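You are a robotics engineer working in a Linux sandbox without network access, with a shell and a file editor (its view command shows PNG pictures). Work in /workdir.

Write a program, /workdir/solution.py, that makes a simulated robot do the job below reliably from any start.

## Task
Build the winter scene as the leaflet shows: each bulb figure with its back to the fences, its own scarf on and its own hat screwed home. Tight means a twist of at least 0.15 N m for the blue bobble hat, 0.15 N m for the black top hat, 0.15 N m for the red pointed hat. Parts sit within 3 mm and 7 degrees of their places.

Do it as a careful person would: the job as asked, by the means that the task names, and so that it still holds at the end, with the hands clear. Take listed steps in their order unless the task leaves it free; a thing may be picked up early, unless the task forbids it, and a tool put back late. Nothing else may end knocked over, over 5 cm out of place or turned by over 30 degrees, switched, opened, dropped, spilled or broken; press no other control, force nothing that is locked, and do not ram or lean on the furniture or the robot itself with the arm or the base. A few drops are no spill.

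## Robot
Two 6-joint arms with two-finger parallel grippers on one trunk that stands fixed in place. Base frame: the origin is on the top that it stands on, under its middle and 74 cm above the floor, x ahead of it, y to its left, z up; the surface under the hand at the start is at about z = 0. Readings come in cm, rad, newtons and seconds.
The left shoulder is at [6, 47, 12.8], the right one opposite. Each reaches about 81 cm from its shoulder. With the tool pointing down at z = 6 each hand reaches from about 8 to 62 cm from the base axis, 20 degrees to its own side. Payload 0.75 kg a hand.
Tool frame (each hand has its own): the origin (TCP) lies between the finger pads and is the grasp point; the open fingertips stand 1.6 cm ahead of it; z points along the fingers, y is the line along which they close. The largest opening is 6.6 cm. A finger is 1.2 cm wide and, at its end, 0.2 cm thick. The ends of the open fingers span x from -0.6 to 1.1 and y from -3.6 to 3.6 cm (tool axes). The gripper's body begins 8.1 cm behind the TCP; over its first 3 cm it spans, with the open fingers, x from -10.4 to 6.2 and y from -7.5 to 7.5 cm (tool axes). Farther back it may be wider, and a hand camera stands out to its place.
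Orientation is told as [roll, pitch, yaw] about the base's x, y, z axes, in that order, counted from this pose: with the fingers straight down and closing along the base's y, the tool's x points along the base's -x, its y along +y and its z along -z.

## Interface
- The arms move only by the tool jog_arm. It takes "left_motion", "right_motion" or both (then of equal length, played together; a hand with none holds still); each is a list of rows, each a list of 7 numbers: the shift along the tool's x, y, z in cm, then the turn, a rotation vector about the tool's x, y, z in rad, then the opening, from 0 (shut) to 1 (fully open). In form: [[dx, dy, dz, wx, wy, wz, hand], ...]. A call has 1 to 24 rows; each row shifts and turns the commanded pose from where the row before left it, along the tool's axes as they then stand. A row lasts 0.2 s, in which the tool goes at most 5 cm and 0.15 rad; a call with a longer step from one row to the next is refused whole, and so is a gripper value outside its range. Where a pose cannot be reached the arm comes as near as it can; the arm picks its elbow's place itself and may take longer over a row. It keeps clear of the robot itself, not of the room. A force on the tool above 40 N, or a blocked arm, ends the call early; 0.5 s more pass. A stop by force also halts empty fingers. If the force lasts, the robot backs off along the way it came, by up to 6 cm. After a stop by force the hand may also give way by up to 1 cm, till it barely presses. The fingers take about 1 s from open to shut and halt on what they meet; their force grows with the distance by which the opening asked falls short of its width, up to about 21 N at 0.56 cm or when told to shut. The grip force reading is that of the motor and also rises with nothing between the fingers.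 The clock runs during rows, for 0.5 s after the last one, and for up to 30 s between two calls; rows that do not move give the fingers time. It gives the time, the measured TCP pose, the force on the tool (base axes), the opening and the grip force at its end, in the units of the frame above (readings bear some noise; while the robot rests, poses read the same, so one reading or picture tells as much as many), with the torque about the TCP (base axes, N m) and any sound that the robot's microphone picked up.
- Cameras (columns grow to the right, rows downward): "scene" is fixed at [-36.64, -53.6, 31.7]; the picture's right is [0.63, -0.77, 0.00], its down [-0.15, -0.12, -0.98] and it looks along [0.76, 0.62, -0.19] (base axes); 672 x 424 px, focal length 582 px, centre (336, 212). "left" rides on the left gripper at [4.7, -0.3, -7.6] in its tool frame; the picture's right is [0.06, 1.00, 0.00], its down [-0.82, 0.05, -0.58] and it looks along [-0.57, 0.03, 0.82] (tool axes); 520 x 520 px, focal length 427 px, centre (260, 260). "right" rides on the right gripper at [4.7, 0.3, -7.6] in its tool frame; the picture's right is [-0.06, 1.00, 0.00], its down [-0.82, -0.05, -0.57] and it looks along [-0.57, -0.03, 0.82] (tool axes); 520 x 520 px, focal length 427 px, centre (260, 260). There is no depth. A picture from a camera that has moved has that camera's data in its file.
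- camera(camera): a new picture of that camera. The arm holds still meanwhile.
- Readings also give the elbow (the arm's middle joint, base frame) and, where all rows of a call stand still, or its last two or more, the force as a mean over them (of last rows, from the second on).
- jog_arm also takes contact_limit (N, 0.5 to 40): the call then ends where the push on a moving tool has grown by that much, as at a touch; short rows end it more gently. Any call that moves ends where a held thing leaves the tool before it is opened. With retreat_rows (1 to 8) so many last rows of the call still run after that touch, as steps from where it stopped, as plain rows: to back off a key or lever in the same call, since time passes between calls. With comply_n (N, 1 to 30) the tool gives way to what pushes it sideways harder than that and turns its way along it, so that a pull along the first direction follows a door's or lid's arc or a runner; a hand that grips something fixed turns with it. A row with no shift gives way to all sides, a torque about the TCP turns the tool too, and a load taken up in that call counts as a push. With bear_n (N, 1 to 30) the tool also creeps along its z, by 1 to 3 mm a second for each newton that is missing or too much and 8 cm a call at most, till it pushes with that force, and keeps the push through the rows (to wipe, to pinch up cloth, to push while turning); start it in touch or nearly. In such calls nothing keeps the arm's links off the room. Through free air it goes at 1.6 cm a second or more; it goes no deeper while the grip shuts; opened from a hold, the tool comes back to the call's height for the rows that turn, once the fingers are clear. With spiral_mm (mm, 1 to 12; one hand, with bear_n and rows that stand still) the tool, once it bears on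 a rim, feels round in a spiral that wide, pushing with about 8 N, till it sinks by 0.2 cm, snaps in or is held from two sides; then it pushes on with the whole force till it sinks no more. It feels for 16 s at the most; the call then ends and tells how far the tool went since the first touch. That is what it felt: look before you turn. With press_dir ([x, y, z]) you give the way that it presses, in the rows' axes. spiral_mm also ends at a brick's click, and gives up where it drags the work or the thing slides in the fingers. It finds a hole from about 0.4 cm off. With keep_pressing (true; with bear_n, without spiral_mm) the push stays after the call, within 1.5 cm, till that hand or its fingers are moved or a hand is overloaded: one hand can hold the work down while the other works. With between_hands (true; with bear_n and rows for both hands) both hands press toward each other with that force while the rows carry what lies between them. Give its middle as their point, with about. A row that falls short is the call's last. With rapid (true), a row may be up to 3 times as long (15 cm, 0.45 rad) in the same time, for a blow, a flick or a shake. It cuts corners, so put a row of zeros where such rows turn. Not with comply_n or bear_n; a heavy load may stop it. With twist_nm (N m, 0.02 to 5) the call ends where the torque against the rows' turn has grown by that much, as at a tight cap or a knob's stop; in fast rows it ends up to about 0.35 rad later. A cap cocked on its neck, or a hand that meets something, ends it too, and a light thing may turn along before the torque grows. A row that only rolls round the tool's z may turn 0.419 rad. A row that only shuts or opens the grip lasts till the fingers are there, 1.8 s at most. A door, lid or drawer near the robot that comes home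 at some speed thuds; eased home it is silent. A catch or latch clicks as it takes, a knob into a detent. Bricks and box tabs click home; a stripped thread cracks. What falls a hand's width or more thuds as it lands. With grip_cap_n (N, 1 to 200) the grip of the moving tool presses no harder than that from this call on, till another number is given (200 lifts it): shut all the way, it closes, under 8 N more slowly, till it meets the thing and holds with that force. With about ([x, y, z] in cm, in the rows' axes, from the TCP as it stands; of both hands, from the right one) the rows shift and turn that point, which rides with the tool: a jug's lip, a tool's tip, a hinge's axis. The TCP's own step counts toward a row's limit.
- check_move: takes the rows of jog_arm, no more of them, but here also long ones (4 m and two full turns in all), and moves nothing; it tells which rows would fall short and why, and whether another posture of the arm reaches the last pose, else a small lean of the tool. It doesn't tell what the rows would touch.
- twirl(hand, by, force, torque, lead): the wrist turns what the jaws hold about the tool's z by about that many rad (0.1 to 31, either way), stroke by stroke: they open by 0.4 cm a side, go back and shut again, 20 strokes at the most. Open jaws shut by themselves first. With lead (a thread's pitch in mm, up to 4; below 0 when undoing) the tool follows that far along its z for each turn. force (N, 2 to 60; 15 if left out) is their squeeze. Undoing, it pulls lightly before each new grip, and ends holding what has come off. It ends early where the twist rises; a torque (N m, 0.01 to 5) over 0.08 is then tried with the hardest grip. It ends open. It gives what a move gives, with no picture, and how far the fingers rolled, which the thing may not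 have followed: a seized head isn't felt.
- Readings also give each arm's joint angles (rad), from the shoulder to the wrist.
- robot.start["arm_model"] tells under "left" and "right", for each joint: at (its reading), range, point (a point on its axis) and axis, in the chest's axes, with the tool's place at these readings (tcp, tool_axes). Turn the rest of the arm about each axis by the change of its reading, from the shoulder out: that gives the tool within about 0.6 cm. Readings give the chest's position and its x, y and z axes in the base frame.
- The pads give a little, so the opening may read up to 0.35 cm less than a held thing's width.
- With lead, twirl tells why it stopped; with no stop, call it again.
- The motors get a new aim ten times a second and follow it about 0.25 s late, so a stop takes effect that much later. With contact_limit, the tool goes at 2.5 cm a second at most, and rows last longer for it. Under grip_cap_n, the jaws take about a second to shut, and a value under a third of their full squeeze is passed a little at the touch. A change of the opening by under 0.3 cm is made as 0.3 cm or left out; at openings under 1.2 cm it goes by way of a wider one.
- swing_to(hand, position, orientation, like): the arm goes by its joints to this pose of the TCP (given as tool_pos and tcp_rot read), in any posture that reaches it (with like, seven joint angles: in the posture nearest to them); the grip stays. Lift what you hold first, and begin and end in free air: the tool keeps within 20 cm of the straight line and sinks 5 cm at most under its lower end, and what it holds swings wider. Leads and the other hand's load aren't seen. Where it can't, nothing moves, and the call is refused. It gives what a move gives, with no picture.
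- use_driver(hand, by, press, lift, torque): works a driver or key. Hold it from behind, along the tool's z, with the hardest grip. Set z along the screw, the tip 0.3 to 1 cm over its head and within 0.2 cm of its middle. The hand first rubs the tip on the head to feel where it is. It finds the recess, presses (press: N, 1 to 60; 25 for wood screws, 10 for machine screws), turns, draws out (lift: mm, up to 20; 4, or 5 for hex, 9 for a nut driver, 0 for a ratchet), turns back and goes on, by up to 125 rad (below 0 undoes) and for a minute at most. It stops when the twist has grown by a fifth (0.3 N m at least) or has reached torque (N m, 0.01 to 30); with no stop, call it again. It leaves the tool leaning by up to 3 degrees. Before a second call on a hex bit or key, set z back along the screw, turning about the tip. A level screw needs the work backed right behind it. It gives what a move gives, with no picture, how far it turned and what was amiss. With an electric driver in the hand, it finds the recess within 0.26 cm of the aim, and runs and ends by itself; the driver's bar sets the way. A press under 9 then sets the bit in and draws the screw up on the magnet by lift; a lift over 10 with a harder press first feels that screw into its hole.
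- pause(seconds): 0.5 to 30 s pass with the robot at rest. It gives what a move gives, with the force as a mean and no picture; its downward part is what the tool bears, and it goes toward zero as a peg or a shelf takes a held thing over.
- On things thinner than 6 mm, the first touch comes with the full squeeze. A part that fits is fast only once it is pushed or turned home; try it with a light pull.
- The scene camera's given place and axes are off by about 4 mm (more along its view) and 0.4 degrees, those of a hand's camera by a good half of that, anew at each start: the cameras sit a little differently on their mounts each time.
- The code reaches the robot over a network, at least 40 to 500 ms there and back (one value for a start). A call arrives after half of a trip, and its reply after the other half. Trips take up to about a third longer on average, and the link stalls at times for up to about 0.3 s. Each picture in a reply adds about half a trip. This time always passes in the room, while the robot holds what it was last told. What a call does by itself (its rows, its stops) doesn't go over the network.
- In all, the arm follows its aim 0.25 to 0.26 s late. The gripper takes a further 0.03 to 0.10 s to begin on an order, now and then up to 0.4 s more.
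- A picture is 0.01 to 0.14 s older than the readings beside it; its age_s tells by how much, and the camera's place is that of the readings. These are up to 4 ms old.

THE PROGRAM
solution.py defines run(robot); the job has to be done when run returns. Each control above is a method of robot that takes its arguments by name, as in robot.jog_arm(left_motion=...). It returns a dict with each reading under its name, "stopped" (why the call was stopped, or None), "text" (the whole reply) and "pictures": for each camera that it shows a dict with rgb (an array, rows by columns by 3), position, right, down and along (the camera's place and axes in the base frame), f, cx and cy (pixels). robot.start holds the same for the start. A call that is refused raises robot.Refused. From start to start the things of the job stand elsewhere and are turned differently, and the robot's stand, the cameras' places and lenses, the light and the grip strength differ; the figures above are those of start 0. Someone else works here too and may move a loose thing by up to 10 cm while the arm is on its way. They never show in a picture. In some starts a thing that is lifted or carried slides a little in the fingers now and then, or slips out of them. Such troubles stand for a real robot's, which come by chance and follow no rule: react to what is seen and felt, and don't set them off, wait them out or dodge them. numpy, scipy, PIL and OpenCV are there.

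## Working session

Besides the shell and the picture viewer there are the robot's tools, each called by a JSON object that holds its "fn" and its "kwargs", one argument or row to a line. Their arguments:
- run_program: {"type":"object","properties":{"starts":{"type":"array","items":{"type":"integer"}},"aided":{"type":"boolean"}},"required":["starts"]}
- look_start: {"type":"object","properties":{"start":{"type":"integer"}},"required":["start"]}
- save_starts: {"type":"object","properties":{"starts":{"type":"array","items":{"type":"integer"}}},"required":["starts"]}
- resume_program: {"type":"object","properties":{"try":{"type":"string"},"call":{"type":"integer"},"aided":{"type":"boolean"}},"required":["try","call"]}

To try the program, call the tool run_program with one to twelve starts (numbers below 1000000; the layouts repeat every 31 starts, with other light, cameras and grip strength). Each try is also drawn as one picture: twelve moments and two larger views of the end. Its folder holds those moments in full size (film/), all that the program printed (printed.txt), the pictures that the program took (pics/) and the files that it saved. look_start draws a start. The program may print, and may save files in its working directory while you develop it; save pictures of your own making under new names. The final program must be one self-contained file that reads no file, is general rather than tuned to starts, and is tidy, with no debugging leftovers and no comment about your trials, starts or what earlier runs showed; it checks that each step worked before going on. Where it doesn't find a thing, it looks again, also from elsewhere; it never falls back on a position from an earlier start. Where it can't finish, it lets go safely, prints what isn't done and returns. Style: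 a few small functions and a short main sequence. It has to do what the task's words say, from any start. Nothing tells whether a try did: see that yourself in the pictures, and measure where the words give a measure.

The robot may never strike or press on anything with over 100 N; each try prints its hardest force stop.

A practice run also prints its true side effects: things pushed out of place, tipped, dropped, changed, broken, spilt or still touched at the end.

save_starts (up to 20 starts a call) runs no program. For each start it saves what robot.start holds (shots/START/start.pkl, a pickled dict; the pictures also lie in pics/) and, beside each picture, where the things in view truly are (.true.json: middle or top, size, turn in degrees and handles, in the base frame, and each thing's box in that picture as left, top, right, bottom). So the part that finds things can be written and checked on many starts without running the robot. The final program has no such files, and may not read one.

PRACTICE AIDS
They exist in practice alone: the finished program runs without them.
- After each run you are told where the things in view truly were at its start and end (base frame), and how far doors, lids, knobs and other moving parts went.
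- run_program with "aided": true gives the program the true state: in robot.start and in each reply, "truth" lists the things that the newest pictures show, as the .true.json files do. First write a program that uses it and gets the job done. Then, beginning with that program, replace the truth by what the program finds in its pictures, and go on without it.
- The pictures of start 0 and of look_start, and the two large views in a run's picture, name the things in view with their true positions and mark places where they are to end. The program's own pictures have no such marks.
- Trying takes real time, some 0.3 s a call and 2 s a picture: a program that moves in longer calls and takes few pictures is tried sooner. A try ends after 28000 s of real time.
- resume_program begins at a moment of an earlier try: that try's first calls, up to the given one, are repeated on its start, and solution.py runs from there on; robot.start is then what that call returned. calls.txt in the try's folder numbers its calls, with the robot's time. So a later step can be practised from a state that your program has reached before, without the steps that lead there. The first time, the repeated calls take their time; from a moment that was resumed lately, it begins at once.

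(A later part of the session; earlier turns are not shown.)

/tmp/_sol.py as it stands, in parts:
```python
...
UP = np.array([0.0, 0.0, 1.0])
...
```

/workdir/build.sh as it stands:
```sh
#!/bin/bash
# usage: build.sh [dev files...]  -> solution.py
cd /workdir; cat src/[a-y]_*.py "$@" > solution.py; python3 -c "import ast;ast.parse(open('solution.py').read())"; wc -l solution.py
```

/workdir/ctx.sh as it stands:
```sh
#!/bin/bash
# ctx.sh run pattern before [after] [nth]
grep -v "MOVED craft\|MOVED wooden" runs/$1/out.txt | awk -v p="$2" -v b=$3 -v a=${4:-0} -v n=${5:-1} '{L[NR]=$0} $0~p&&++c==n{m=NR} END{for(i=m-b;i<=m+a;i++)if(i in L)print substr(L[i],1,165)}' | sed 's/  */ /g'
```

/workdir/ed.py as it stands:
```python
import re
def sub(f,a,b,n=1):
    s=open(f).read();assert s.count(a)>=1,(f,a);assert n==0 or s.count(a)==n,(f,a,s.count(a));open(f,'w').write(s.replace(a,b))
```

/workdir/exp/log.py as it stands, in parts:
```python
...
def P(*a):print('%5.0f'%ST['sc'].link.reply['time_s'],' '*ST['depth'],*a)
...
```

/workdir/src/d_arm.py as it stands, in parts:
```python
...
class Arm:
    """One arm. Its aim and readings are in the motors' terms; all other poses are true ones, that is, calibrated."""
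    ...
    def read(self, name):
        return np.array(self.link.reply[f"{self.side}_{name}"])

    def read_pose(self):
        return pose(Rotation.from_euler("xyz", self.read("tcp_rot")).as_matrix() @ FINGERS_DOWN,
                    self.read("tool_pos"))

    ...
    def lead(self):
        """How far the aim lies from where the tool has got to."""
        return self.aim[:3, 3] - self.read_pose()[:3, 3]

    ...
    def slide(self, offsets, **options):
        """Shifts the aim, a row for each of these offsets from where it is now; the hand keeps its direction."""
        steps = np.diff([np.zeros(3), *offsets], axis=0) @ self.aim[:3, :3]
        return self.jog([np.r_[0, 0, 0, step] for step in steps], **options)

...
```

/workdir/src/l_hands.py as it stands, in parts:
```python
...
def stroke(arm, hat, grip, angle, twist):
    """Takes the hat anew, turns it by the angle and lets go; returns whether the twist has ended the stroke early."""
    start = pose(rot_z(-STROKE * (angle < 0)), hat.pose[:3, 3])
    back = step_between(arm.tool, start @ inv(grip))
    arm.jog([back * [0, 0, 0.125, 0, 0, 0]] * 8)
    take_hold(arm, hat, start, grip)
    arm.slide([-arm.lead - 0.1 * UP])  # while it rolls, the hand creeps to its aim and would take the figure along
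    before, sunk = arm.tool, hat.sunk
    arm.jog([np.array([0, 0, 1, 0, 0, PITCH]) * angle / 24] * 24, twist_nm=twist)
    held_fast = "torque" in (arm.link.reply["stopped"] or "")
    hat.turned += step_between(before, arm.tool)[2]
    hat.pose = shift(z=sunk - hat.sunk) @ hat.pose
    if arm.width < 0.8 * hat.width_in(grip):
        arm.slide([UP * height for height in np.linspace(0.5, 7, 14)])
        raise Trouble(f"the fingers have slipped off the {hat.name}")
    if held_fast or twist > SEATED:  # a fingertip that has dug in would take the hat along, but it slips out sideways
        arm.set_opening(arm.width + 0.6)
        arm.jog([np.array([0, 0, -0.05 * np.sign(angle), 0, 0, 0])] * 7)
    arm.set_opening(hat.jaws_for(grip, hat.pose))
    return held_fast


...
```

```bash
cd /workdir && ./ctx.sh 074_start168 "== elf" 0 45
```

```text
 504 == elf 1 cpu76 real559 mem417 call197
 519 near [59, 60] m1.04(l0.34 s0.70 n213) Terr[-0.21 0.07 -0.14] tilt 0/0 yaw43 
 519 plan left p10 @[ 0. 0. 10.2] in
 529 last 61 m0.62(l0.34 s0.63 n66) [ 0.04 -0.06 -0. ] Terr[-0.17 0.01 -0.15] tilt 0/0 yaw43
 536 grasp left 2.45 [ 0. 0. -0.02]
 568 base s0.99 n154 d[ 0.02 -0.11 0. ] t0.0 y0.1
 568 load [63, 64, 65] s0.62 n243 d[-0.05 0.09 0.26] t0.7 y-41.6 Tmm[-0.6 0.9 -0. ] tilt 1/1 yaw1
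 593 !! [' row 20 (row 20: joint 6 at its end (1 is at the shoulder); short by 0.1 cm and 0.105 rad)'] [(array([0.87, 0.62, 0.93, 0.02, 1.42, 3.05]), array([42.,
 620 !! [' row 20 (row 20: joint 6 at its end (1 is at the shoulder); short by 0.1 cm and 0.122 rad)'] [(array([0.88, 0.6 , 1.02, 0. , 1.35, 3.06]), array([41.,
 647 !! [' row 19 (row 19: joint 6 at its end (1 is at the shoulder); short by 0.2 cm and 0.105 rad)'] [(array([0.88, 0.63, 0.96, 0.01, 1.39, 3.05]), array([42.,
 674 !! [' row 19 (row 19: joint 6 at its end (1 is at the shoulder); short by 0.2 cm and 0.105 rad)'] [(array([0.87, 0.61, 1.01, 0.01, 1.35, 3.06]), array([42.,
 701 !! [' row 19 (row 19: joint 6 at its end (1 is at the shoulder); short by 0.2 cm and 0.105 rad)'] [(array([0.88, 0.63, 0.96, 0.01, 1.38, 3.06]), array([42.,
 728 !! [' row 20 (row 20: joint 6 at its end (1 is at the shoulder); short by 0.2 cm and 0.105 rad)'] [(array([0.88, 0.61, 1.02, 0.02, 1.35, 3.06]), array([41.,
 742 !! [' row 19 (row 19: joint 6 at its end (1 is at the shoulder); short by 0.2 cm and 0.052 rad)'] [(array([ 0.88, 0.61, 1.02, 0. , 1.34, -3.05]), array
 746 !! [' row 2 (row 2: joint 6 at its end (1 is at the shoulder); short by 0.5 cm and 0.035 rad)'] [(array([ 0.88, 0.61, 1.02, -0.01, 1.34, -3.06]), array([
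 749 lineup 181s d[-0.09 -0.16 -0.22] t0.6 y2.3
 753 BLOCKED d[ 0.15 -0.35 1.19] t1.2 y2.2
 756 !! [' row 1 (row 1: joint 6 at its end (1 is at the shoulder); short by 0.4 cm and 0.052 rad)'] [(array([ 0.89, 0.6 , 1. , -0.01, 1.36, -3.06]), array([
 771 base s0.85 n156 d[ 0.02 -0. 0. ] t0.0 y-0.1
 771 load [66, 67, 68] s0.68 n269 d[ 2.04 -2.18 0.37] t17.9 y-2.7 Tmm[ 0.8 -0. 0. ] tilt 18/18 yaw-0
 783 !! [' row 1 (row 1: joint 6 at its end (1 is at the shoulder); short by 1.6 cm and 0.0 rad)'] [(array([ 0.87, 0.97, 0.34, 0.04, 1.98, -3.04]), array([41
Trying again: the left arm does not bring the elf over its place.
 800 !! [' row 6 (row 6: joint 6 at its end (1 is at the shoulder); short by 0.3 cm and 0.0 rad)'] [(array([ 0.86, 1.03, 0.2 , 0.04, 2.03, -3.04]), array([42
 800 ease False [ 1.16 0.41 -0.6 ]
 819 base s0.74 n110 d[-0.01 -0.07 0.01] t0.0 y0.0
 819 load [70, 71, 72] s0.68 n234 d[-0.24 0.18 -0.05] t1.9 y0.1 Tmm[ 0.8 -1.1 -0.1] tilt 2/1 yaw-0
 823 !! [' row 1 (row 1: joint 6 at its end (1 is at the shoulder); short by 1.0 cm and 0.0 rad)'] [(array([ 0.86, 0.97, 0.3 , 0.04, 1.97, -3.05]), array([41
Trying again: the left arm does not bring the elf over its place.
 851 ease True [ 0.7 -0.09 -0.01]
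 864 base s0.76 n121 d[ 0.09 -0.01 0.02] t0.0 y-0.1
 864 load [74, 75, 76] s0.67 n261 d[ 0.08 -0.02 0. ] t0.4 y0.6 Tmm[ 0.9 -0.3 -0.4] tilt 1/2 yaw0
 869 !! [' row 1 (row 1: joint 6 at its end (1 is at the shoulder); short by 0.9 cm and 0.0 rad)'] [(array([ 0.86, 0.99, 0.26, 0.04, 2. , -3.06]), array([41
Trying again: the left arm does not bring the elf over its place.
 869 put_away
 869 set_down
 902 load [77, 78, 79] s0.68 n300 d[-0.05 0.04 0.06] t1.8 y0.6 Tmm[-3.7 0.3 -0.4] tilt 1/0 yaw1
 916 home d[-0.41 -0.53 0.1 ] t1.3 y-0.0 [ 3. -1.2 8.4] 2.39
 934 review
 963 near penguin [81, 82, 83, 84] m1.04(l0.32 s0.72 n328) Terr[-0.03 -0.06 -0.3 ] tilt 0/0 yaw7 | d[-0.06 0.09 -0.29] t0.0 y6.8
 963 near snowman [81, 82, 83, 84] m1.08(l0.29 s0.79 n468) face Terr[ 0.02 0.1 -0.15] tilt 0/0 yaw6 | d[-0.01 0.15 -0.15] t0.0 y4.9
 963 == elf 2 cpu94 real813 mem417 call348
 979 near [85, 86] m1.29(l0.47 s0.83 n290) face Terr[-0.18 0.03 -0.1 ] tilt 0/0 yaw-0 
 986 plan left p20 @[-0. 0. 10.2] in
 994 last 88 m0.68(l0.30 s0.69 n83) [-0. 0.01 -0. ] Terr[-0.18 0.05 -0.11] tilt 0/0 yaw-0
 1002 grasp left 2.45 [-0.09 -0.16 0.07]
 1032 base s0.95 n76 d[-0.13 0.05 -0.01] t0.0 y0.3
```

```bash
cd /workdir && grep -E "stroke|edge|turned" runs/078_start161/out.txt | head -40; sed -n 114,181p src/a_geom.py; ./ctx.sh 074_start159 "stretched" 8 8
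```

```text
 1473   edge 3 [-0.14 -0.13 -0.42] 0.8 -> [ 0.08 -0.12  0.23] 0.3 lead [-0.13 -0.15  0.9 ]
 1481   stroke right lead [ 0.   0.  -0.1] sag 0.36 moved [ 0.34 -0.13 -0.14] bend 0.53 True
 1486   edge 1 [0.15 0.05 0.56] 1.3 -> [ 0.07 -0.    0.22] 0.7 lead [-0.08 -0.13 -0.16]
 1496   stroke right lead [-0.02 -0.04 -0.19] sag 0.36 moved [ 0.16 -0.08 -0.02] bend 0.48 True
 1511   stroke right lead [-0.02 -0.05 -0.33] sag 0.37 moved [ 0.12 -0.13 -0.61] bend 0.51 True
 1516   edge 2 [0.13 0.32 0.18] 0.4 -> [ 0.   -0.06 -0.06] 0.1 lead [-0.28 -0.13  0.66]
 1526   stroke right lead [-0.01 -0.02 -0.11] sag 0.35 moved [ 0.14 -0.04 -0.11] bend 0.59 True
 1540   stroke right lead [-0.04 -0.01 -0.57] sag 0.36 moved [ 0.2  -0.1  -0.16] bend 0.53 True
 1546   edge 4 [0.22 0.13 0.62] 1.0 -> [ 0.16  0.03 -0.14] 0.4 lead [ 0.23 -0.44  0.31]
 1554   stroke right lead [ 0.   -0.05 -0.1 ] sag 0.36 moved [ 0.17 -0.21 -0.07] bend 0.59 True
 1566   stroke right lead [-0.01  0.01 -0.9 ] sag 0.37 moved [ 0.18  0.08 -0.27] bend 0.50 False
 1570   turned 0.94 of 1.92 -> 12.4 right True [' w3.47 tq0.11', '! w3.47 tq-0.11']
 1586   stroke right lead [ 0.07  0.11 -0.07] sag 0.66 moved [-0.04  0.09  0.01] bend 0.65 True
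 1590   turned 0.40 of 0.42 -> 12.8 right False ['! w3.47 tq-0.11', ' w3.32 tq0.37']
 1596   stroke right lead [ 0.   0.  -0.1] sag 0.66 moved [-0.05 -0.05 -0.01] bend 0.65 False
 1601   turned 0.04 of 0.42 -> 12.9 right True [' w3.32 tq0.37', '! w3.47 tq0.12']
def grid(*axes):
    return np.stack(np.meshgrid(*axes, indexing="ij"), -1).reshape(-1, len(axes))


def axes_along(direction):
    """Axes whose z has this direction."""
    z = unit(direction)
    return rot_z(np.arctan2(z[1], z[0])) @ rot_y(np.arccos(np.clip(z[2], -1, 1)))


def hand_axes(yaw, pitch=0.0, roll=0.0):
    """Tool axes; with a negative pitch the fingers point out along the yaw."""
    return rot_z(yaw) @ rot_y(pitch) @ rot_x(roll) @ FINGERS_DOWN


class Chain:
    """Kinematics of one arm: waist, shoulder, elbow and a wrist whose three axes meet.

    Joint angles are the motors' readings; offsets and stand tell how the true arm differs from them.
    """

    def __init__(self, model, chest):
        points, at = np.array(model["point"]), model["at"]
        upper = points[3] - points[1]
        self.sign = model["axis"][0][2]
        self.shoulder = points[1] + chest
        self.upper, self.fore = length(upper), length(points[5] - points[3])
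        self.hand = length(model["tcp"] - points[5])
        self.crook = np.arctan2(length(upper[:2]), upper[2]) * np.sign(upper[0]) - at[1]
        self.low, self.high = np.delete(model["range"], 2, axis=0).T
        self.low[[0, 1, 2, 4]], self.high[0] = (OUTWARD_LIMIT, BACK_LIMIT, self.crook + 0.2, 0.25), INWARD_LIMIT
        self.offsets, self.stand = np.zeros(6), shift(*self.shoulder)

    def links(self, q):
        """Elbow, wrist and tool pose."""
        q = q + self.offsets
        waist = self.stand[:3, :3] @ rot_z(self.sign * q[0])
        elbow = self.stand[:3, 3] + waist @ rot_y(q[1] + self.crook)[:, 2] * self.upper
        fore = waist @ rot_y(q[1] + q[2])
        wrist = elbow + fore[:, 2] * self.fore
        R = fore @ rot_z(self.sign * q[3]) @ rot_y(q[4]) @ rot_z(self.sign * q[5])
        return elbow, wrist, pose(R, wrist + R[:, 2] * self.hand)

    def tool(self, q):
        return self.links(q)[2]

    def solve(self, T):
        """Joint angles for a tool pose (or an array of them), with the elbow up and the wrist bent downward."""
        T = inv(self.stand) @ T
        w = T[..., :3, 3] - T[..., :3, 2] * self.hand
        bend = np.arccos(np.clip((length(w) ** 2 - self.upper ** 2 - self.fore ** 2) / (2 * self.upper * self.fore), -1, 1))
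        tip = np.arctan2(length(w[..., :2]), w[..., 2])
        tip = tip - np.arctan2(self.fore * np.sin(bend), self.upper + self.fore * np.cos(bend))
        waist = np.arctan2(w[..., 1], w[..., 0])
        level = (T[..., 0, :3] + 1j * T[..., 1, :3]) * np.exp(-1j * waist)[..., None]
        steep = (T[..., 2, :3] + 1j * level.real) * np.exp(-1j * (tip + bend))[..., None]
        x, y, z = steep.imag, level.imag, steep.real  # the tool's axes along those of the forearm
        return wrap(np.stack([self.sign * waist, tip - self.crook, bend + self.crook,
                              self.sign * np.arctan2(y[..., 2], x[..., 2]), np.arccos(np.clip(z[..., 2], -1, 1)),
                              self.sign * np.arctan2(z[..., 1], -z[..., 0])], -1) - self.offsets)

    def slack(self, q):
        """How far the joints are from their ends, a straight elbow and a straight wrist."""
        return np.minimum(q - self.low, self.high - q).min(-1)

    def eased(self, q):
        """The nearest posture that is fit for quick moves, in which a stretched elbow could snap through."""
        return np.clip(q, self.low + [0.06, 0.06, 0.27, 0.06, 0.06, 0.06], self.high - 0.06)
 2581 ease True [ 0.75 -0.08 0.79]
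 2594 base s0.95 n80 d[-0. -0.04 -0. ] t0.0 y-0.2
 2594 load [218, 219, 220] s0.53 n200 d[ 0.52 -0.1 -0.04] t5.1 y0.0 Tmm[-0.4 -0.5 -0.1] tilt 6/7
 2619 lineup 24s d[ 0.05 -0. -0.05] t0.7 y0.2
 2623 BLOCKED d[ 0.25 -0.03 1.13] t1.5 y0.1
 2626 ease True [0.27 0.16 0.5 ]
 2637 base s0.79 n63 d[0.02 0.04 0. ] t0.0 y0.1
 2637 load [221, 222, 223] s0.67 n223 d[ 0.27 -0.05 -0. ] t2.3 y-0.0 Tmm[-0.4 -0.2 -0.3] tilt 4/4
 2653 !! [' row 4 (row 4: the arm is stretched; short by 0.6 cm and 0.0 rad)'] [(array([ 0.93, 1.05, 0.25, -0. , 1.42, -0.04]), array([45., 6., 13.]), array(
Trying again: the right arm does not bring the left tree over its place.
 2668 ease True [-0.29 0.04 -0.89]
 2682 base s0.81 n52 d[ 0.01 0.02 -0. ] t0.0 y0.2
 2682 load [225, 226, 227] s0.56 n180 d[-0.96 0.07 0.06] t7.8 y-0.1 Tmm[-0.7 -1.8 0.8] tilt 8/7
 2707 lineup 24s d[0.05 0.02 0.07] t0.3 y0.1
 2712 BLOCKED d[0.42 0.01 1.04] t1.2 y-0.1
 2715 ease False [ 1.55 -0.03 1.57]
 2731 base s0.95 n91 d[-0.06 -0.05 0.01] t0.0 y-0.1
```

```bash
cd /workdir && ls runs/078_start161; wc -l runs/078_start161/calls.txt; tail -62 runs/078_start161/calls.txt | cut -c1-260
```

```text
cal.pkl
calls.txt
film
film.png
log.pkl
out.txt
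pics
printed.txt
solution.py
start.pkl
states.pkl
827 runs/078_start161/calls.txt
766 1516.3 s jog_arm
767 1517.5 s jog_arm
768 1518.3 s jog_arm
769 1526.2 s jog_arm
770 1527.4 s jog_arm
771 1529.6 s jog_arm
772 1530.8 s jog_arm
773 1531.6 s jog_arm
774 1539.9 s jog_arm
775 1541.1 s jog_arm
776 1543.3 s jog_arm
777 1544.1 s jog_arm
778 1544.8 s jog_arm
779 1545.8 s jog_arm
780 1546.5 s jog_arm
781 1548.3 s jog_arm
782 1549.1 s jog_arm
783 1554.5 s jog_arm
784 1555.7 s jog_arm
785 1558.0 s jog_arm
786 1559.2 s jog_arm
787 1560.2 s jog_arm
788 1565.8 s jog_arm
789 1566.8 s jog_arm
790 1568.8 s jog_arm
791 1569.8 s jog_arm
792 1572.0 s jog_arm
793 1573.0 s jog_arm
794 1574.0 s jog_arm
795 1575.0 s jog_arm
796 1576.2 s jog_arm
797 1577.0 s jog_arm
798 1586.0 s jog_arm
799 1587.0 s jog_arm
800 1589.0 s jog_arm
801 1590.0 s jog_arm
802 1592.2 s jog_arm
803 1593.9 s jog_arm
804 1594.7 s jog_arm
805 1596.4 s jog_arm
806 1597.5 s jog_arm
807 1599.5 s jog_arm
808 1600.8 s jog_arm
809 1601.5 s jog_arm
810 1606.8 s jog_arm
811 1607.6 s jog_arm
812 1610.4 s jog_arm
813 1610.5 s camera
814 1614.4 s jog_arm
815 1614.5 s camera
816 1617.8 s jog_arm
817 1617.9 s camera
818 1621.3 s jog_arm
819 1621.4 s camera
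820 1625.4 s jog_arm
821 1625.5 s camera
822 1628.2 s jog_arm
823 1628.3 s camera
824 1632.9 s jog_arm
825 1632.9 s camera
826 1639.8 s jog_arm
827 1643.0 s jog_arm
```

```bash
cd /workdir && cat >> exp/log.py <<'EOF'
def _jog2(s,steps,_j=Arm.jog,**k):
    r=_j(s,steps,**k)
    if globals().get('TRACE') and not s.load:
        c=sys._getframe(1);names=[]
        while c and len(names)<3:
            if not c.f_code.co_name.startswith('_') and c.f_code.co_name!='g':names.append(c.f_code.co_name)
            c=c.f_back
        P('   jog',len(steps),'/'.join(names),'aim',s.aim[:3,3],'read',s.read_pose()[:3,3],'w',s.width,'F',s.read('force'),(s.link.reply['stopped'] or '')[:30])
    return r
Arm.jog=_jog2
EOF
echo "RESUME=('074_start161',727);UPTO=9;TRACE=1" > exp/r.py; ./build.sh src/z_main.py exp/log.py exp/r.py
```

```text
2495 solution.py
```

{"fn": "resume_program", "kwargs": {
  "try": "074_start161",
  "call": 727,
  "aided": true
}}

```text
start 161: the program ran to its end; ended at 1632 s after 89 calls; force stops 0; side effects: none; picture: runs/079_start161/film.png
truly, at the start (base frame, cm): pale blue plaque middle [33.9, -2.6, 0.9], turned 18.0 degrees; penguin bulb middle [44.5, 28.4, 6.6], turned -95.0 degrees; yellow scarf ring middle [31.0, -40.3, 2.0], turned 90.0 degrees; snowman bulb middle [43.9, 20.9, 6.6], turned -5.0 degrees; red scarf ring middle [31.0, -24.7, 2.0], turned 90.0 degrees; elf bulb middle [45.2, 35.9, 6.6], turned -95.0 degrees; purple scarf ring middle [31.0, -32.5, 2.0], turned 90.0 degrees; wooden fir tree middle [37.6, 27.2, 5.7], turned 71.0 degrees; craft stick fence middle [29.1, 35.8, 4.0], turned -95.0 degrees; wooden fir tree middle [34.9, 21.2, 5.7], turned 85.0 degrees; craft stick fence middle [28.1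, 23.8, 4.0], turned -95.0 degrees; blue bobble hat middle [38.3, -27.6, 3.1], turned 36.0 degrees; black top hat middle [50.8, -39.5, 2.3], turned -14.0 degrees; red pointed hat middle [50.0, -29.3, 2.0], turned 150.0 degrees; figure board middle [37.6, 29.0, 1.2], turned -95.0 degrees; hat board middle [37.0, -32.5, 0.8], turned -90.0 degrees
truly, at the end (base frame, cm): pale blue plaque middle [32.7, -4.0, 0.9], turned 17.0 degrees; penguin bulb middle [24.9, -9.3, 6.5], turned 14.0 degrees; yellow scarf ring middle [24.9, -9.3, 7.4], turned 20.0 degrees; snowman bulb middle [33.5, -6.7, 6.5], turned 15.0 degrees; red scarf ring middle [33.5, -6.7, 7.4], turned 16.0 degrees; elf bulb middle [42.1, -4.1, 6.5], turned 14.0 degrees; purple scarf ring middle [42.2, -4.1, 7.4], turned -135.0 degrees; wooden fir tree middle [37.6, 27.2, 5.7], turned 71.0 degrees; craft stick fence middle [29.1, 35.8, 4.0], turned -95.0 degrees; wooden fir tree middle [34.9, 21.2, 5.7], turned 85.0 degrees; craft stick fence middle [28.1, 23.8, 4.0], turned -95.0 degrees; blue bobble hat middle [24.9, -9.3, 12.4], turned 58.0 degrees; black top hat middle [33.5, -6.7, 11.8], turned -16.0 degrees; red pointed hat middle [42.1, -4.1, 13.2], turned -165.0 degrees; red tea towel middle [39.1, 53.6, 1.7], its own corners [[39.8, 44.3, 0.8], [22.1, 50.2, 0.9], [58.7, 54.6, 0.1], [38.8, 44.5, 0.1]], 37% lying open; yellow t-shirt middle [43.2, -56.9, 3.1], its own corners (two of the hem, then the upper outer ends) [[44.3, -60.1, 0.9], [45.0, -57.5, 0.1], [51.8, -51.1, 0.1], [33.2, -59.6, 0.2]], the middle of its top edge [41.5, -52.5, 0.2], 21% lying open
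```

```bash
cd /workdir && grep -E "jog|stroke r" runs/079_start161/out.txt | sed 's/  */ /g' | awk '/take_hold/{f=1} f' | head -75 | cut -c1-150
```

```text
 1472 jog 1 edge_to/take_hold/stroke aim [41.82 -3.47 12.83] read [42.02 -3.42 12.78] w 6.35 F [-3.2 -4.4 -1. ] 
 1473 jog 1 edge_to/take_hold/stroke aim [41.88 -3.46 13.37] read [42.02 -3.39 13.28] w 6.35 F [1.8 1.9 1.2] 
 1474 jog 1 set_opening/take_hold/stroke aim [41.88 -3.46 13.37] read [42.05 -3.32 13.4 ] w 3.47 F [-2.3 -3.3 0.2] 
 1475 jog 1 slide/stroke/screw_home aim [42.05 -3.32 13.3 ] read [42.03 -3.32 13.44] w 3.47 F [ -9.8 -11.6 0. ] 
 1483 stroke right lead [ 0.02 0. -0.14] sag 0.25 moved [ 0.22 -0.07 -0.12] bend 0.51 True
 1483 jog 24 stroke/screw_home/advance aim [42.06 -3.32 13.19] read [42.25 -3.39 13.32] w 3.47 F [ -8.9 -11.8 0.1] 
 1485 jog 1 set_opening/stroke/screw_home aim [42.06 -3.32 13.19] read [42.21 -3.22 13.08] w 6.39 F [4. 5.9 2.1] 
 1487 jog 8 stroke/screw_home/advance aim [42.06 -3.32 13.19] read [42.12 -3.28 13.57] w 6.39 F [ -8.6 -11.5 -2.9] 
 1488 jog 1 edge_to/take_hold/stroke aim [42.06 -3.45 12.83] read [42.11 -3.26 11.92] w 6.39 F [11.9 14.2 2.1] 
 1488 jog 1 edge_to/take_hold/stroke aim [42. -3.61 13.83] read [42. -3.36 12.99] w 6.39 F [ 9.9 12. 1.2] 
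 1489 jog 1 edge_to/take_hold/stroke aim [42.09 -3.66 14.05] read [41.94 -3.43 13.06] w 6.39 F [ 3.1 5. -1. ] 
 1490 jog 1 set_opening/take_hold/stroke aim [42.09 -3.66 14.05] read [41.93 -3.4 13.21] w 3.47 F [11.3 14.5 2.4] 
 1491 jog 1 slide/stroke/screw_home aim [41.93 -3.4 13.11] read [41.98 -3.33 13.18] w 3.47 F [ 8.8 11.2 6.1] 
 1497 stroke right lead [-0.05 -0.07 -0.07] sag 0.24 moved [ 0.2 -0.19 0.07] bend 0.58 True
 1497 jog 24 stroke/screw_home/advance aim [41.94 -3.4 13. ] read [42.18 -3.52 13.25] w 3.47 F [ -8.7 -13.4 -0.6] 
 1498 jog 1 set_opening/stroke/screw_home aim [41.94 -3.4 13. ] read [42.11 -3.41 13.27] w 6.39 F [-2.8 -3.7 -1. ] 
 1500 jog 8 stroke/screw_home/advance aim [41.94 -3.4 13. ] read [42.03 -3.34 13.27] w 6.39 F [-5.4 -7.4 -2.6] 
 1501 jog 1 set_opening/take_hold/stroke aim [41.94 -3.4 13. ] read [42.05 -3.28 13.01] w 3.47 F [ 8.1 11.4 7.5] 
 1502 jog 1 slide/stroke/screw_home aim [42.05 -3.28 12.91] read [42.04 -3.28 13.04] w 3.47 F [-10. -10.6 -0.2] 
 1512 stroke right lead [ 0.01 0. -0.13] sag 0.24 moved [ 0.31 -0.2 -0.12] bend 0.58 True
 1512 jog 24 stroke/screw_home/advance aim [42.06 -3.28 12.8 ] read [42.35 -3.48 12.92] w 3.47 F [-0.1 -1.8 -0.4] 
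 1513 jog 1 set_opening/stroke/screw_home aim [42.06 -3.28 12.8 ] read [42.21 -3.34 13.02] w 6.39 F [-7.4 -8.3 -3.4] 
 1515 jog 8 stroke/screw_home/advance aim [42.06 -3.28 12.8 ] read [42.14 -3.22 13.3 ] w 6.39 F [-8.2 -9.9 -3.1] 
 1516 jog 1 edge_to/take_hold/stroke aim [42.05 -3.47 12.5 ] read [42.06 -3.3 13.18] w 6.39 F [-4.8 -5.7 -0.9] 
 1517 jog 1 set_opening/take_hold/stroke aim [42.05 -3.47 12.5 ] read [42.12 -3.3 12.79] w 3.47 F [-4.1 -5.3 -0.1] 
 1518 jog 1 slide/stroke/screw_home aim [42.12 -3.3 12.69] read [42.17 -3.27 13.14] w 3.47 F [ -9.4 -11.6 -4.3] 
 1527 stroke right lead [-0.05 -0.03 -0.45] sag 0.26 moved [ 0.12 -0.07 -0.12] bend 0.50 True
 1527 jog 24 stroke/screw_home/advance aim [42.13 -3.3 12.58] read [42.29 -3.34 13.02] w 3.47 F [-3.6 -7. -1.2] 
 1528 jog 1 set_opening/stroke/screw_home aim [42.13 -3.3 12.58] read [42.25 -3.21 13.01] w 6.39 F [-3.6 -5.4 -1. ] 
 1530 jog 8 stroke/screw_home/advance aim [42.13 -3.3 12.58] read [42.27 -3.17 12.49] w 6.39 F [4.4 6.6 0.6] 
 1531 jog 1 edge_to/take_hold/stroke aim [41.94 -3.55 12.96] read [42.09 -3.38 12.5 ] w 6.39 F [10.8 13.9 1.5] 
 1532 jog 1 edge_to/take_hold/stroke aim [41.94 -3.58 13.33] read [42.08 -3.45 12.81] w 6.39 F [11.6 12.9 2.2] 
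 1533 jog 1 set_opening/take_hold/stroke aim [41.94 -3.58 13.33] read [42.06 -3.46 12.82] w 3.47 F [10.6 13.7 2.2] 
 1534 jog 1 slide/stroke/screw_home aim [42.06 -3.46 12.72] read [42.09 -3.36 12.78] w 3.47 F [7. 8.7 4.2] 
 1542 stroke right lead [-0.03 -0.1 -0.06] sag 0.24 moved [ 0.09 -0.11 -0.07] bend 0.60 True
 1542 jog 24 stroke/screw_home/advance aim [42.07 -3.46 12.61] read [42.18 -3.47 12.72] w 3.47 F [9.6 9.3 4.3] 
 1543 jog 1 set_opening/stroke/screw_home aim [42.07 -3.46 12.61] read [42.06 -3.44 12.87] w 6.39 F [-4.4 -7.3 -4.2] 
 1545 jog 8 stroke/screw_home/advance aim [42.07 -3.46 12.61] read [42.14 -3.34 13.02] w 6.39 F [-2.8 -4.5 -1.4] 
 1547 jog 1 set_opening/take_hold/stroke aim [42.07 -3.46 12.61] read [42.14 -3.34 12.88] w 3.5 F [ 8.9 10.7 5.6] 
 1548 jog 1 slide/stroke/screw_home aim [42.14 -3.34 12.78] read [42.1 -3.36 13.35] w 3.5 F [-11.4 -13.8 -4.5] 
 1558 stroke right lead [ 0.04 0.02 -0.57] sag 0.24 moved [ 0.18 -0.12 -0.43] bend 0.57 True
 1558 jog 24 stroke/screw_home/advance aim [42.15 -3.34 12.67] read [42.28 -3.48 12.92] w 3.47 F [-5.8 -8.8 -3.3] 
 1559 jog 1 set_opening/stroke/screw_home aim [42.15 -3.34 12.67] read [42.3 -3.26 12.62] w 6.39 F [ 9.2 11.1 2.2] 
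 1561 jog 8 stroke/screw_home/advance aim [42.15 -3.34 12.67] read [42.25 -3.2 13.48] w 6.39 F [4.1 4.6 2.4] 
 1562 jog 1 edge_to/take_hold/stroke aim [42.05 -3.56 11.86] read [42.12 -3.38 12.5 ] w 6.39 F [5. 6.5 2.1] 
 1563 jog 1 set_opening/take_hold/stroke aim [42.05 -3.56 11.86] read [42.05 -3.39 12.44] w 3.47 F [-3.7 -6.6 0.2] 
 1564 jog 1 slide/stroke/screw_home aim [42.05 -3.39 12.34] read [42.09 -3.33 13.16] w 3.47 F [ -9.6 -11.8 -4.8] 
 1569 stroke right lead [-0.04 -0.06 -0.82] sag 0.25 moved [ 0.07 0.06 -0.34] bend 0.54 False
 1569 jog 24 stroke/screw_home/advance aim [42.16 -3.27 12.82] read [42.16 -3.27 12.82] w 3.47 F [3.8 3.5 1. ] stopped in row 15 (right hand)
 1570 jog 1 set_opening/stroke/screw_home aim [42.16 -3.27 12.82] read [42.1 -3.39 12.69] w 4.09 F [-4.5 -6.8 -3.6] 
 1572 jog 7 stroke/screw_home/advance aim [42.16 -3.27 12.82] read [42.16 -3.28 12.62] w 4.09 F [ 0.5 0.7 -0.7] 
 1574 jog 1 set_opening/stroke/screw_home aim [42.16 -3.27 12.82] read [42.17 -3.31 13.08] w 6.39 F [ -8.1 -10.7 -3.6] 
 1576 jog 8 stroke/<genexpr>/screw_home aim [42.16 -3.27 12.82] read [42.16 -3.25 12.71] w 6.39 F [6.5 7.8 2.4] 
 1577 jog 1 set_opening/take_hold/stroke aim [42.16 -3.27 12.82] read [42.17 -3.26 12.7 ] w 3.41 F [ 8.6 10.9 6.8] 
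 1578 jog 1 slide/stroke/<genexpr> aim [42.17 -3.26 12.6 ] read [42.16 -3.26 12.69] w 3.38 F [ 8. 10. 7.8] 
 1585 stroke right lead [ 0.01 0. -0.09] sag 0.00 moved [-0.04 -0.02 -0.01] bend 0.54 False
 1585 jog 24 stroke/<genexpr>/screw_home aim [42.12 -3.28 12.68] read [42.12 -3.28 12.68] w 3.32 F [ -6.7 -10.2 -0.8] stopped in row 21 (right hand)
 1586 jog 1 set_opening/stroke/<genexpr> aim [42.12 -3.28 12.68] read [42.12 -3.33 12.69] w 3.94 F [-7.8 -9.6 -3.4] 
 1588 jog 7 stroke/<genexpr>/screw_home aim [42.12 -3.28 12.68] read [42.16 -3.27 12.4 ] w 3.94 F [6.8 9.1 2.8] 
 1589 jog 1 set_opening/stroke/<genexpr> aim [42.12 -3.28 12.68] read [42.17 -3.25 12.39] w 6.32 F [5.3 6.8 1.2] 
 1590 jog 1 set_opening/draw_off/screw_home aim [42.12 -3.28 12.68] read [42.17 -3.25 12.39] w 6.32 F [5. 6. 1.5] 
 1595 jog 22 follow/glide/draw_off aim [42.32 -3.39 19.16] read [42.15 -3.26 17.84] w 6.32 F [ 2.9 2.7 -2.4] 
 1596 jog 1 set_opening/look/look_at aim [42.32 -3.39 19.16] read [42.18 -3.23 18.39] w 6.6 F [10.7 12. 4. ] 
 1599 jog 9 follow/travel/look aim [ 43.82 -12.28 25.3 ] read [ 43.92 -12.18 24.73] w 6.6 F [10.5 8.9 5.4] 
 1603 jog 16 follow/travel/look aim [30.45 -3. 23.67] read [30.37 -3.02 23.11] w 6.6 F [3.4 9.1 1.9] 
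 1606 jog 8 follow/travel/look aim [21.98 -6.95 31.07] read [21.59 -6.95 30.25] w 6.6 F [-0.2 0.3 -4.1] 
 1610 jog 13 follow/travel/look aim [ 35.18 -17.56 24.67] read [ 35.05 -17.66 24.98] w 6.6 F [-4. -1.9 -1.6] 
 1614 jog 16 follow/travel/look aim [26.84 -0.13 27.03] read [26.58 -0.49 27.15] w 6.6 F [ -3.6 -10.6 -6.1] 
 1616 jog 10 follow/travel/look aim [ 15.44 -16.84 26.34] read [ 15.26 -17.17 26.26] w 6.6 F [0.5 4.9 3.5] 
 1621 jog 19 follow/travel/look aim [48.16 15.04 21.21] read [47.9 15.33 21.4 ] w 6.6 F [-11. 3.9 -3.1] 
 1628 jog 19 follow/travel/<genexpr> aim [31.91 44.33 29.79] read [31.72 44.21 29.91] w 6.6 F [ 4. -0.5 3.4] 
 1632 jog 13 follow/travel/<genexpr> aim [ 32.74 -45.29 31.14] read [ 32.76 -45.46 30.48] w 6.6 F [-0.4 1.8 -4. ] 
```

```bash
cd /workdir && cat > _e.py <<'EOF'
from ed import sub
sub('src/l_hands.py','''    arm.slide([-arm.lead - 0.1 * UP])  # while it rolls, the hand creeps to its aim and would take the figure along
''','''    if arm.lead[2] > 0:  # while it rolls, the hand creeps up to its aim and would take the figure along
        arm.slide([-arm.lead * UP])
''')
sub('src/l_hands.py','''* angle / 24] * 24, twist_nm=twist)''','''* angle / 24] * 24, twist_nm=twist, **BEAR)''')
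EOF
python3 _e.py; echo "RESUME=('074_start161',727);UPTO=9;TRACE=1;BEAR=dict(bear_n=2)" > exp/r.py; ./build.sh src/z_main.py exp/log.py exp/r.py
```

```text
2496 solution.py
```

{"fn": "resume_program", "kwargs": {
  "try": "074_start161",
  "call": 727,
  "aided": true
}}

```text
start 161: the program ran to its end; ended at 2865 s after 643 calls; force stops 0; side effects: none; picture: runs/080_start161/film.png
truly, at the start (base frame, cm): pale blue plaque middle [33.9, -2.6, 0.9], turned 18.0 degrees; penguin bulb middle [44.5, 28.4, 6.6], turned -95.0 degrees; yellow scarf ring middle [31.0, -40.3, 2.0], turned 90.0 degrees; snowman bulb middle [43.9, 20.9, 6.6], turned -5.0 degrees; red scarf ring middle [31.0, -24.7, 2.0], turned 90.0 degrees; elf bulb middle [45.2, 35.9, 6.6], turned -95.0 degrees; purple scarf ring middle [31.0, -32.5, 2.0], turned 90.0 degrees; wooden fir tree middle [37.6, 27.2, 5.7], turned 71.0 degrees; craft stick fence middle [29.1, 35.8, 4.0], turned -95.0 degrees; wooden fir tree middle [34.9, 21.2, 5.7], turned 85.0 degrees; craft stick fence middle [28.1, 23.8, 4.0], turned -95.0 degrees; blue bobble hat middle [38.3, -27.6, 3.1], turned 36.0 degrees; black top hat middle [50.8, -39.5, 2.3], turned -14.0 degrees; red pointed hat middle [50.0, -29.3, 2.0], turned 150.0 degrees; figure board middle [37.6, 29.0, 1.2], turned -95.0 degrees; hat board middle [37.0, -32.5, 0.8], turned -90.0 degrees
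truly, at the end (base frame, cm): pale blue plaque middle [32.7, -4.0, 0.9], turned 17.0 degrees; penguin bulb middle [24.9, -9.3, 6.5], turned 14.0 degrees; yellow scarf ring middle [24.9, -9.3, 7.4], turned 20.0 degrees; snowman bulb middle [33.4, -6.7, 6.5], turned 16.0 degrees; red scarf ring middle [33.4, -6.7, 7.5], turned 17.0 degrees; elf bulb middle [39.8, -5.0, 6.3], turned 20.0 degrees; purple scarf ring middle [39.1, -5.3, 7.1], turned -123.0 degrees; wooden fir tree middle [37.6, 27.2, 5.7], turned 71.0 degrees; craft stick fence middle [29.1, 35.8, 4.0], turned -95.0 degrees; wooden fir tree middle [34.9, 21.2, 5.7], turned 85.0 degrees; craft stick fence middle [28.1, 23.8, 4.0], turned -95.0 degrees; blue bobble hat middle [24.9, -9.3, 12.4], turned 58.0 degrees; black top hat middle [33.4, -6.7, 11.8], turned -15.0 degrees; red pointed hat middle [36.3, -6.3, 12.5], turned -2.0 degrees; red tea towel middle [39.1, 53.6, 1.7], its own corners [[39.8, 44.3, 0.8], [22.1, 50.2, 0.9], [58.7, 54.6, 0.1], [38.8, 44.5, 0.1]], 37% lying open; yellow t-shirt middle [43.2, -56.9, 3.1], its own corners (two of the hem, then the upper outer ends) [[44.3, -60.1, 0.9], [45.0, -57.5, 0.1], [51.8, -51.1, 0.1], [33.2, -59.6, 0.2]], the middle of its top edge [41.5, -52.5, 0.2], 21% lying open
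```

```bash
cd /workdir && grep -E "jog|stroke r|turned|Trying|Error|Stopped" runs/080_start161/out.txt | sed 's/  */ /g' | awk '/take_hold/{f=1} f' | grep -E "take_hold|slide|jog 24|turned|Trying|Error|Stopped" | grep -v edge_to | head -50 | cut -c1-150
```

```text
 1473 jog 1 set_opening/take_hold/stroke aim [41.89 -3.5 12.88] read [42.15 -3.42 12.82] w 3.47 F [5.3 5.3 3.2] 
 1474 jog 1 slide/stroke/screw_home aim [41.89 -3.5 12.82] read [42.15 -3.42 12.82] w 3.47 F [4.2 5. 3.5] 
 1482 jog 24 stroke/screw_home/advance aim [41.9 -3.5 12.71] read [42.14 -3.47 12.68] w 3.47 F [ 6.1 7.1 11.4] 
 1488 jog 1 set_opening/take_hold/stroke aim [41.86 -3.39 14.34] read [41.76 -3.17 13.16] w 3.5 F [-3.2 -4. -2.7] 
 1489 jog 1 slide/stroke/screw_home aim [41.86 -3.39 13.16] read [41.84 -3.01 12.76] w 3.47 F [7.6 9. 9.9] 
 1498 jog 24 stroke/screw_home/advance aim [41.86 -3.39 13.05] read [42.25 -3.53 12.73] w 3.47 F [ 0.1 -2.4 6. ] 
 1505 jog 1 set_opening/take_hold/stroke aim [42. -3.36 14.29] read [41.81 -3.17 13.06] w 3.35 F [ -8.5 -10.8 0.4] 
 1506 jog 1 slide/stroke/screw_home aim [42. -3.36 13.06] read [41.95 -3.05 12.89] w 3.32 F [ 6.1 7. 12.3] 
 1515 jog 24 stroke/screw_home/advance aim [42.01 -3.36 12.95] read [42.37 -3.52 12.76] w 3.32 F [ -6.2 -10.6 -0.3] 
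 1520 jog 1 set_opening/draw_off/take_hold aim [41.89 -3.41 12. ] read [41.97 -3.5 10.27] w 5.12 F [11.1 12.3 1.1] 
 1526 jog 24 follow/glide/draw_off aim [42.2 -3.69 17. ] read [41.82 -3.32 14.9 ] w 5.12 F [ 3.1 4.2 -2.3] 
Trying again: the fingers have missed the pointed hat.
 1547 jog 24 follow/travel/look aim [24.26 -4.2 31.65] read [24.47 -4.17 30.5 ] w 6.6 F [4.2 6.5 2.1] 
 1581 jog 1 set_opening/draw_off/take_hold aim [32.53 -6.57 12.06] read [33.3 -5.88 14.4 ] w 6.6 F [ 5.6 5.7 21.8] 
Trying again: the fingers have missed the top hat.
 1662 jog 24 follow/travel/look aim [ 43.7 -11.19 16.77] read [ 43.63 -11.05 16.16] w 6.6 F [-9. -5.7 -1.6] 
 1759 jog 24 follow/travel/look aim [27.95 2.7 21.36] read [27.77 2.67 21.58] w 6.6 F [-0.4 1. 0.3] 
Trying again: the snowman is not found.
 1924 jog 24 follow/travel/look aim [27.95 2.43 21.57] read [27.73 2.6 21.88] w 6.6 F [-3.8 13.2 -4.9] 
Trying again: the snowman is not found.
 2083 jog 1 set_opening/take_hold/grasp aim [32.55 -6.38 12.82] read [32.23 -6.21 12.68] w 3.38 F [0.3 1.1 4.1] 
 2141 jog 24 follow/travel/look aim [ 23.19 -12.97 21.19] read [ 23.27 -13.1 20.48] w 6.57 F [2.3 5.8 1.9] 
 2201 jog 24 follow/travel/look aim [29.71 -7.92 23.91] read [29.64 -8.23 23.4 ] w 6.57 F [-2.9 -7.4 -2.2] 
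 2209 jog 24 follow/travel/look aim [25.47 12.49 18.8 ] read [25.39 12.54 18.75] w 6.6 F [ 3. -5.4 2.1] 
Trying again: the snowman is not found.
 2327 jog 24 follow/travel/look aim [ 22.99 -12.84 21.24] read [ 23.02 -13.05 20.44] w 6.57 F [2.8 5.1 2.5] 
Trying again: the snowman is not found.
 2516 jog 24 follow/travel/look aim [ 22.95 -12.89 21.11] read [ 23.04 -13.18 20.45] w 6.57 F [2.7 6.4 2.1] 
Trying again: the snowman is not found.
Trying again: the snowman is not found.
```

```bash
cd /workdir && cat > _e.py <<'EOF'
from ed import sub
sub('src/l_hands.py','''* angle / 24] * 24, twist_nm=twist, **BEAR)''','''* angle / 24] * 24, twist_nm=twist)''')
EOF
python3 _e.py; echo "RESUME=('074_start161',727);UPTO=9;TRACE=1" > exp/r.py; ./build.sh src/z_main.py exp/log.py exp/r.py
```

```text
2496 solution.py
```

{"fn": "resume_program", "kwargs": {
  "try": "074_start161",
  "call": 727,
  "aided": true
}}

```text
start 161: the program ran to its end; ended at 1635 s after 91 calls; force stops 0; side effects: none; picture: runs/081_start161/film.png
truly, at the start (base frame, cm): pale blue plaque middle [33.9, -2.6, 0.9], turned 18.0 degrees; penguin bulb middle [44.5, 28.4, 6.6], turned -95.0 degrees; yellow scarf ring middle [31.0, -40.3, 2.0], turned 90.0 degrees; snowman bulb middle [43.9, 20.9, 6.6], turned -5.0 degrees; red scarf ring middle [31.0, -24.7, 2.0], turned 90.0 degrees; elf bulb middle [45.2, 35.9, 6.6], turned -95.0 degrees; purple scarf ring middle [31.0, -32.5, 2.0], turned 90.0 degrees; wooden fir tree middle [37.6, 27.2, 5.7], turned 71.0 degrees; craft stick fence middle [29.1, 35.8, 4.0], turned -95.0 degrees; wooden fir tree middle [34.9, 21.2, 5.7], turned 85.0 degrees; craft stick fence middle [28.1, 23.8, 4.0], turned -95.0 degrees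; blue bobble hat middle [38.3, -27.6, 3.1], turned 36.0 degrees; black top hat middle [50.8, -39.5, 2.3], turned -14.0 degrees; red pointed hat middle [50.0, -29.3, 2.0], turned 150.0 degrees; figure board middle [37.6, 29.0, 1.2], turned -95.0 degrees; hat board middle [37.0, -32.5, 0.8], turned -90.0 degrees
truly, at the end (base frame, cm): pale blue plaque middle [32.7, -4.1, 0.9], turned 16.0 degrees; penguin bulb middle [24.8, -9.4, 6.5], turned 14.0 degrees; yellow scarf ring middle [24.8, -9.4, 7.4], turned 19.0 degrees; snowman bulb middle [33.5, -6.8, 6.5], turned 14.0 degrees; red scarf ring middle [33.5, -6.8, 7.4], turned 15.0 degrees; elf bulb middle [42.1, -4.3, 6.5], turned 14.0 degrees; purple scarf ring middle [42.1, -4.3, 7.4], turned -137.0 degrees; wooden fir tree middle [37.6, 27.2, 5.7], turned 71.0 degrees; craft stick fence middle [29.1, 35.8, 4.0], turned -95.0 degrees; wooden fir tree middle [34.9, 21.2, 5.7], turned 85.0 degrees; craft stick fence middle [28.1, 23.8, 4.0], turned -95.0 degrees; blue bobble hat middle [24.8, -9.4, 12.4], turned 57.0 degrees; black top hat middle [33.5, -6.8, 11.8], turned -16.0 degrees; red pointed hat middle [42.1, -4.3, 13.2], turned -164.0 degrees; red tea towel middle [39.1, 53.6, 1.7], its own corners [[39.8, 44.3, 0.8], [22.1, 50.2, 0.9], [58.7, 54.6, 0.1], [38.8, 44.5, 0.1]], 37% lying open; yellow t-shirt middle [43.2, -56.9, 3.1], its own corners (two of the hem, then the upper outer ends) [[44.3, -60.1, 0.9], [45.0, -57.5, 0.1], [51.8, -51.1, 0.1], [33.2, -59.6, 0.2]], the middle of its top edge [41.5, -52.5, 0.2], 21% lying open
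```

```bash
cd /workdir && grep -E "jog|stroke r|turned|Trying|Error|Stopped" runs/081_start161/out.txt | sed 's/  */ /g' | awk '/take_hold/{f=1} f' | grep -E "take_hold|slide|jog 24|jog 8 st|turned|Trying|Error|Stopped" | head -56 | cut -c1-110
```

```text
 1472 jog 1 edge_to/take_hold/stroke aim [41.87 -3.38 13.05] read [42.05 -3.35 12.82] w 6.35 F [3.6 3.6 1.9] 
 1473 jog 1 edge_to/take_hold/stroke aim [41.91 -3.44 13.54] read [42.01 -3.4 12.87] w 6.35 F [-3.4 -4.6 -3.5]
 1474 jog 1 edge_to/take_hold/stroke aim [41.98 -3.45 13.99] read [42.08 -3.23 12.98] w 6.35 F [10.4 12.8 2.8]
 1475 jog 1 edge_to/take_hold/stroke aim [42. -3.63 14.33] read [41.96 -3.35 13.38] w 6.35 F [10.9 13.9 2. ] 
 1476 jog 1 set_opening/take_hold/stroke aim [42. -3.63 14.33] read [41.91 -3.4 13.94] w 3.47 F [-6.2 -7.4 -4.
 1477 jog 1 slide/stroke/screw_home aim [42. -3.63 13.94] read [41.96 -3.32 13.41] w 3.47 F [ 7.6 10.6 2.2] 
 1484 jog 24 stroke/screw_home/advance aim [42.01 -3.63 13.83] read [42. -3.53 13.51] w 3.47 F [5.7 6.9 1.3] 
 1488 jog 8 stroke/screw_home/advance aim [42.01 -3.63 13.83] read [42.04 -3.45 13.83] w 6.39 F [4.7 6.1 1.8] 
 1488 jog 1 edge_to/take_hold/stroke aim [42.11 -3.59 13.22] read [42.05 -3.49 13.68] w 6.39 F [-5.7 -8.4 -2.1
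 1489 jog 1 edge_to/take_hold/stroke aim [42.2 -3.51 12.75] read [42.06 -3.41 13.21] w 6.39 F [ -9.2 -10.6 -2.
 1490 jog 1 set_opening/take_hold/stroke aim [42.2 -3.51 12.75] read [42.11 -3.29 13.1 ] w 3.47 F [1.6 1.7 3.2
 1498 jog 24 stroke/screw_home/advance aim [42.2 -3.51 12.64] read [42.31 -3.46 12.99] w 3.47 F [ 8.5 10.5 8.1
 1501 jog 8 stroke/screw_home/advance aim [42.2 -3.51 12.64] read [42.31 -3.41 12.77] w 6.39 F [-2.1 -1.7 -0.4
 1502 jog 1 edge_to/take_hold/stroke aim [41.99 -3.52 12.96] read [42.23 -3.41 12.19] w 6.39 F [12.2 14.1 1.7]
 1503 jog 1 edge_to/take_hold/stroke aim [41.81 -3.54 13.85] read [42.05 -3.45 13.1 ] w 6.39 F [11.2 13.4 2.2]
 1504 jog 1 set_opening/take_hold/stroke aim [41.81 -3.54 13.85] read [42.02 -3.43 13.06] w 3.47 F [ 5.7 8.1 -
 1505 jog 1 slide/stroke/screw_home aim [41.81 -3.54 13.06] read [41.95 -3.52 13.06] w 3.47 F [ 9.1 11.1 5. ] 
 1513 jog 24 stroke/screw_home/advance aim [41.82 -3.54 12.95] read [41.99 -3.54 13.21] w 3.47 F [4.5 4.4 3. ]
 1516 jog 8 stroke/screw_home/advance aim [41.82 -3.54 12.95] read [41.89 -3.55 13. ] w 6.39 F [ 0.7 -0.5 -0.4
 1518 jog 1 set_opening/take_hold/stroke aim [41.82 -3.54 12.95] read [41.9 -3.51 13.02] w 3.47 F [-1.6 -1.4 -
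 1525 jog 24 stroke/screw_home/advance aim [41.83 -3.54 12.84] read [41.89 -3.52 13.21] w 3.47 F [-6. -9.9 -5.
 1528 jog 8 stroke/screw_home/advance aim [41.83 -3.54 12.84] read [41.86 -3.48 13.3 ] w 6.39 F [-7.2 -9.1 -3.
 1529 jog 1 edge_to/take_hold/stroke aim [42.1 -3.46 12.44] read [42.02 -3.3 13.11] w 6.39 F [ -8.7 -11.5 -2.9
 1530 jog 1 set_opening/take_hold/stroke aim [42.1 -3.46 12.44] read [42.13 -3.24 13. ] w 3.47 F [1.6 2.6 3.5]
 1539 jog 24 stroke/screw_home/advance aim [42.11 -3.46 12.33] read [42.24 -3.49 12.93] w 3.47 F [ -7.5 -11.6 
 1542 jog 8 stroke/screw_home/advance aim [42.11 -3.46 12.33] read [42.17 -3.39 12.49] w 6.39 F [-4.9 -6.8 -3.
 1543 jog 1 edge_to/take_hold/stroke aim [42.04 -3.49 12.6 ] read [42.16 -3.41 12.23] w 6.39 F [10.3 13.5 2.2]
 1544 jog 1 edge_to/take_hold/stroke aim [41.96 -3.49 13.14] read [42.05 -3.49 12.8 ] w 6.39 F [-1.4 -2.6 -3.4
 1546 jog 1 set_opening/take_hold/stroke aim [41.96 -3.49 13.14] read [42.02 -3.52 12.87] w 3.47 F [ 0.1 -1.1 
 1546 jog 1 slide/stroke/screw_home aim [41.96 -3.49 12.87] read [42.04 -3.47 12.84] w 3.47 F [ 9.7 12.6 3.7] 
 1555 jog 24 stroke/screw_home/advance aim [41.96 -3.49 12.76] read [41.99 -3.49 13.08] w 3.47 F [ 1.3 0.4 -0.
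 1558 jog 8 stroke/screw_home/advance aim [41.96 -3.49 12.76] read [41.99 -3.36 13.33] w 6.39 F [0.5 1.6 1.6] 
 1559 jog 1 edge_to/take_hold/stroke aim [42.13 -3.54 12.11] read [42.05 -3.34 13.36] w 6.39 F [-0.1 -0.4 2. ]
 1560 jog 1 edge_to/take_hold/stroke aim [42.22 -3.63 11.42] read [42. -3.4 12.62] w 6.39 F [-5.6 -6.7 -0.7] 
 1562 jog 1 set_opening/take_hold/stroke aim [42.22 -3.63 11.42] read [42.07 -3.41 12.41] w 3.47 F [4.3 4.6 4.
 1568 jog 24 stroke/screw_home/advance aim [42.22 -3.39 12.28] read [42.22 -3.39 12.28] w 3.32 F [-5.6 -8.4 -3
 1572 turned 1.35 of 1.92 -> 12.8 right True [' w3.47 tq0.10', '! w3.32 tq-0.09']
 1574 jog 8 stroke/<genexpr>/screw_home aim [42.22 -3.39 12.28] read [42.21 -3.36 12.16] w 6.35 F [5.4 6.6 2.8
 1576 jog 1 edge_to/take_hold/stroke aim [42.1 -3.44 12.71] read [42.18 -3.42 11.8 ] w 6.35 F [10.1 14.5 2.8] 
 1576 jog 1 edge_to/take_hold/stroke aim [41.99 -3.44 13.49] read [42.14 -3.42 12.44] w 6.35 F [7.8 9.4 0.9] 
 1578 jog 1 set_opening/take_hold/stroke aim [41.99 -3.44 13.49] read [42.12 -3.45 12.5 ] w 3.35 F [11.4 13.9 
 1578 jog 1 slide/stroke/<genexpr> aim [41.99 -3.44 12.5 ] read [42.05 -3.5 12.51] w 3.35 F [ 9.5 11.1 6.1] 
 1586 jog 24 stroke/<genexpr>/screw_home aim [42.03 -3.58 12.52] read [42.03 -3.58 12.52] w 3.32 F [-5.7 -7.5 
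 1590 turned 0.31 of 0.42 -> 13.1 right True ['! w3.32 tq-0.09', '! w3.32 tq0.10']
```

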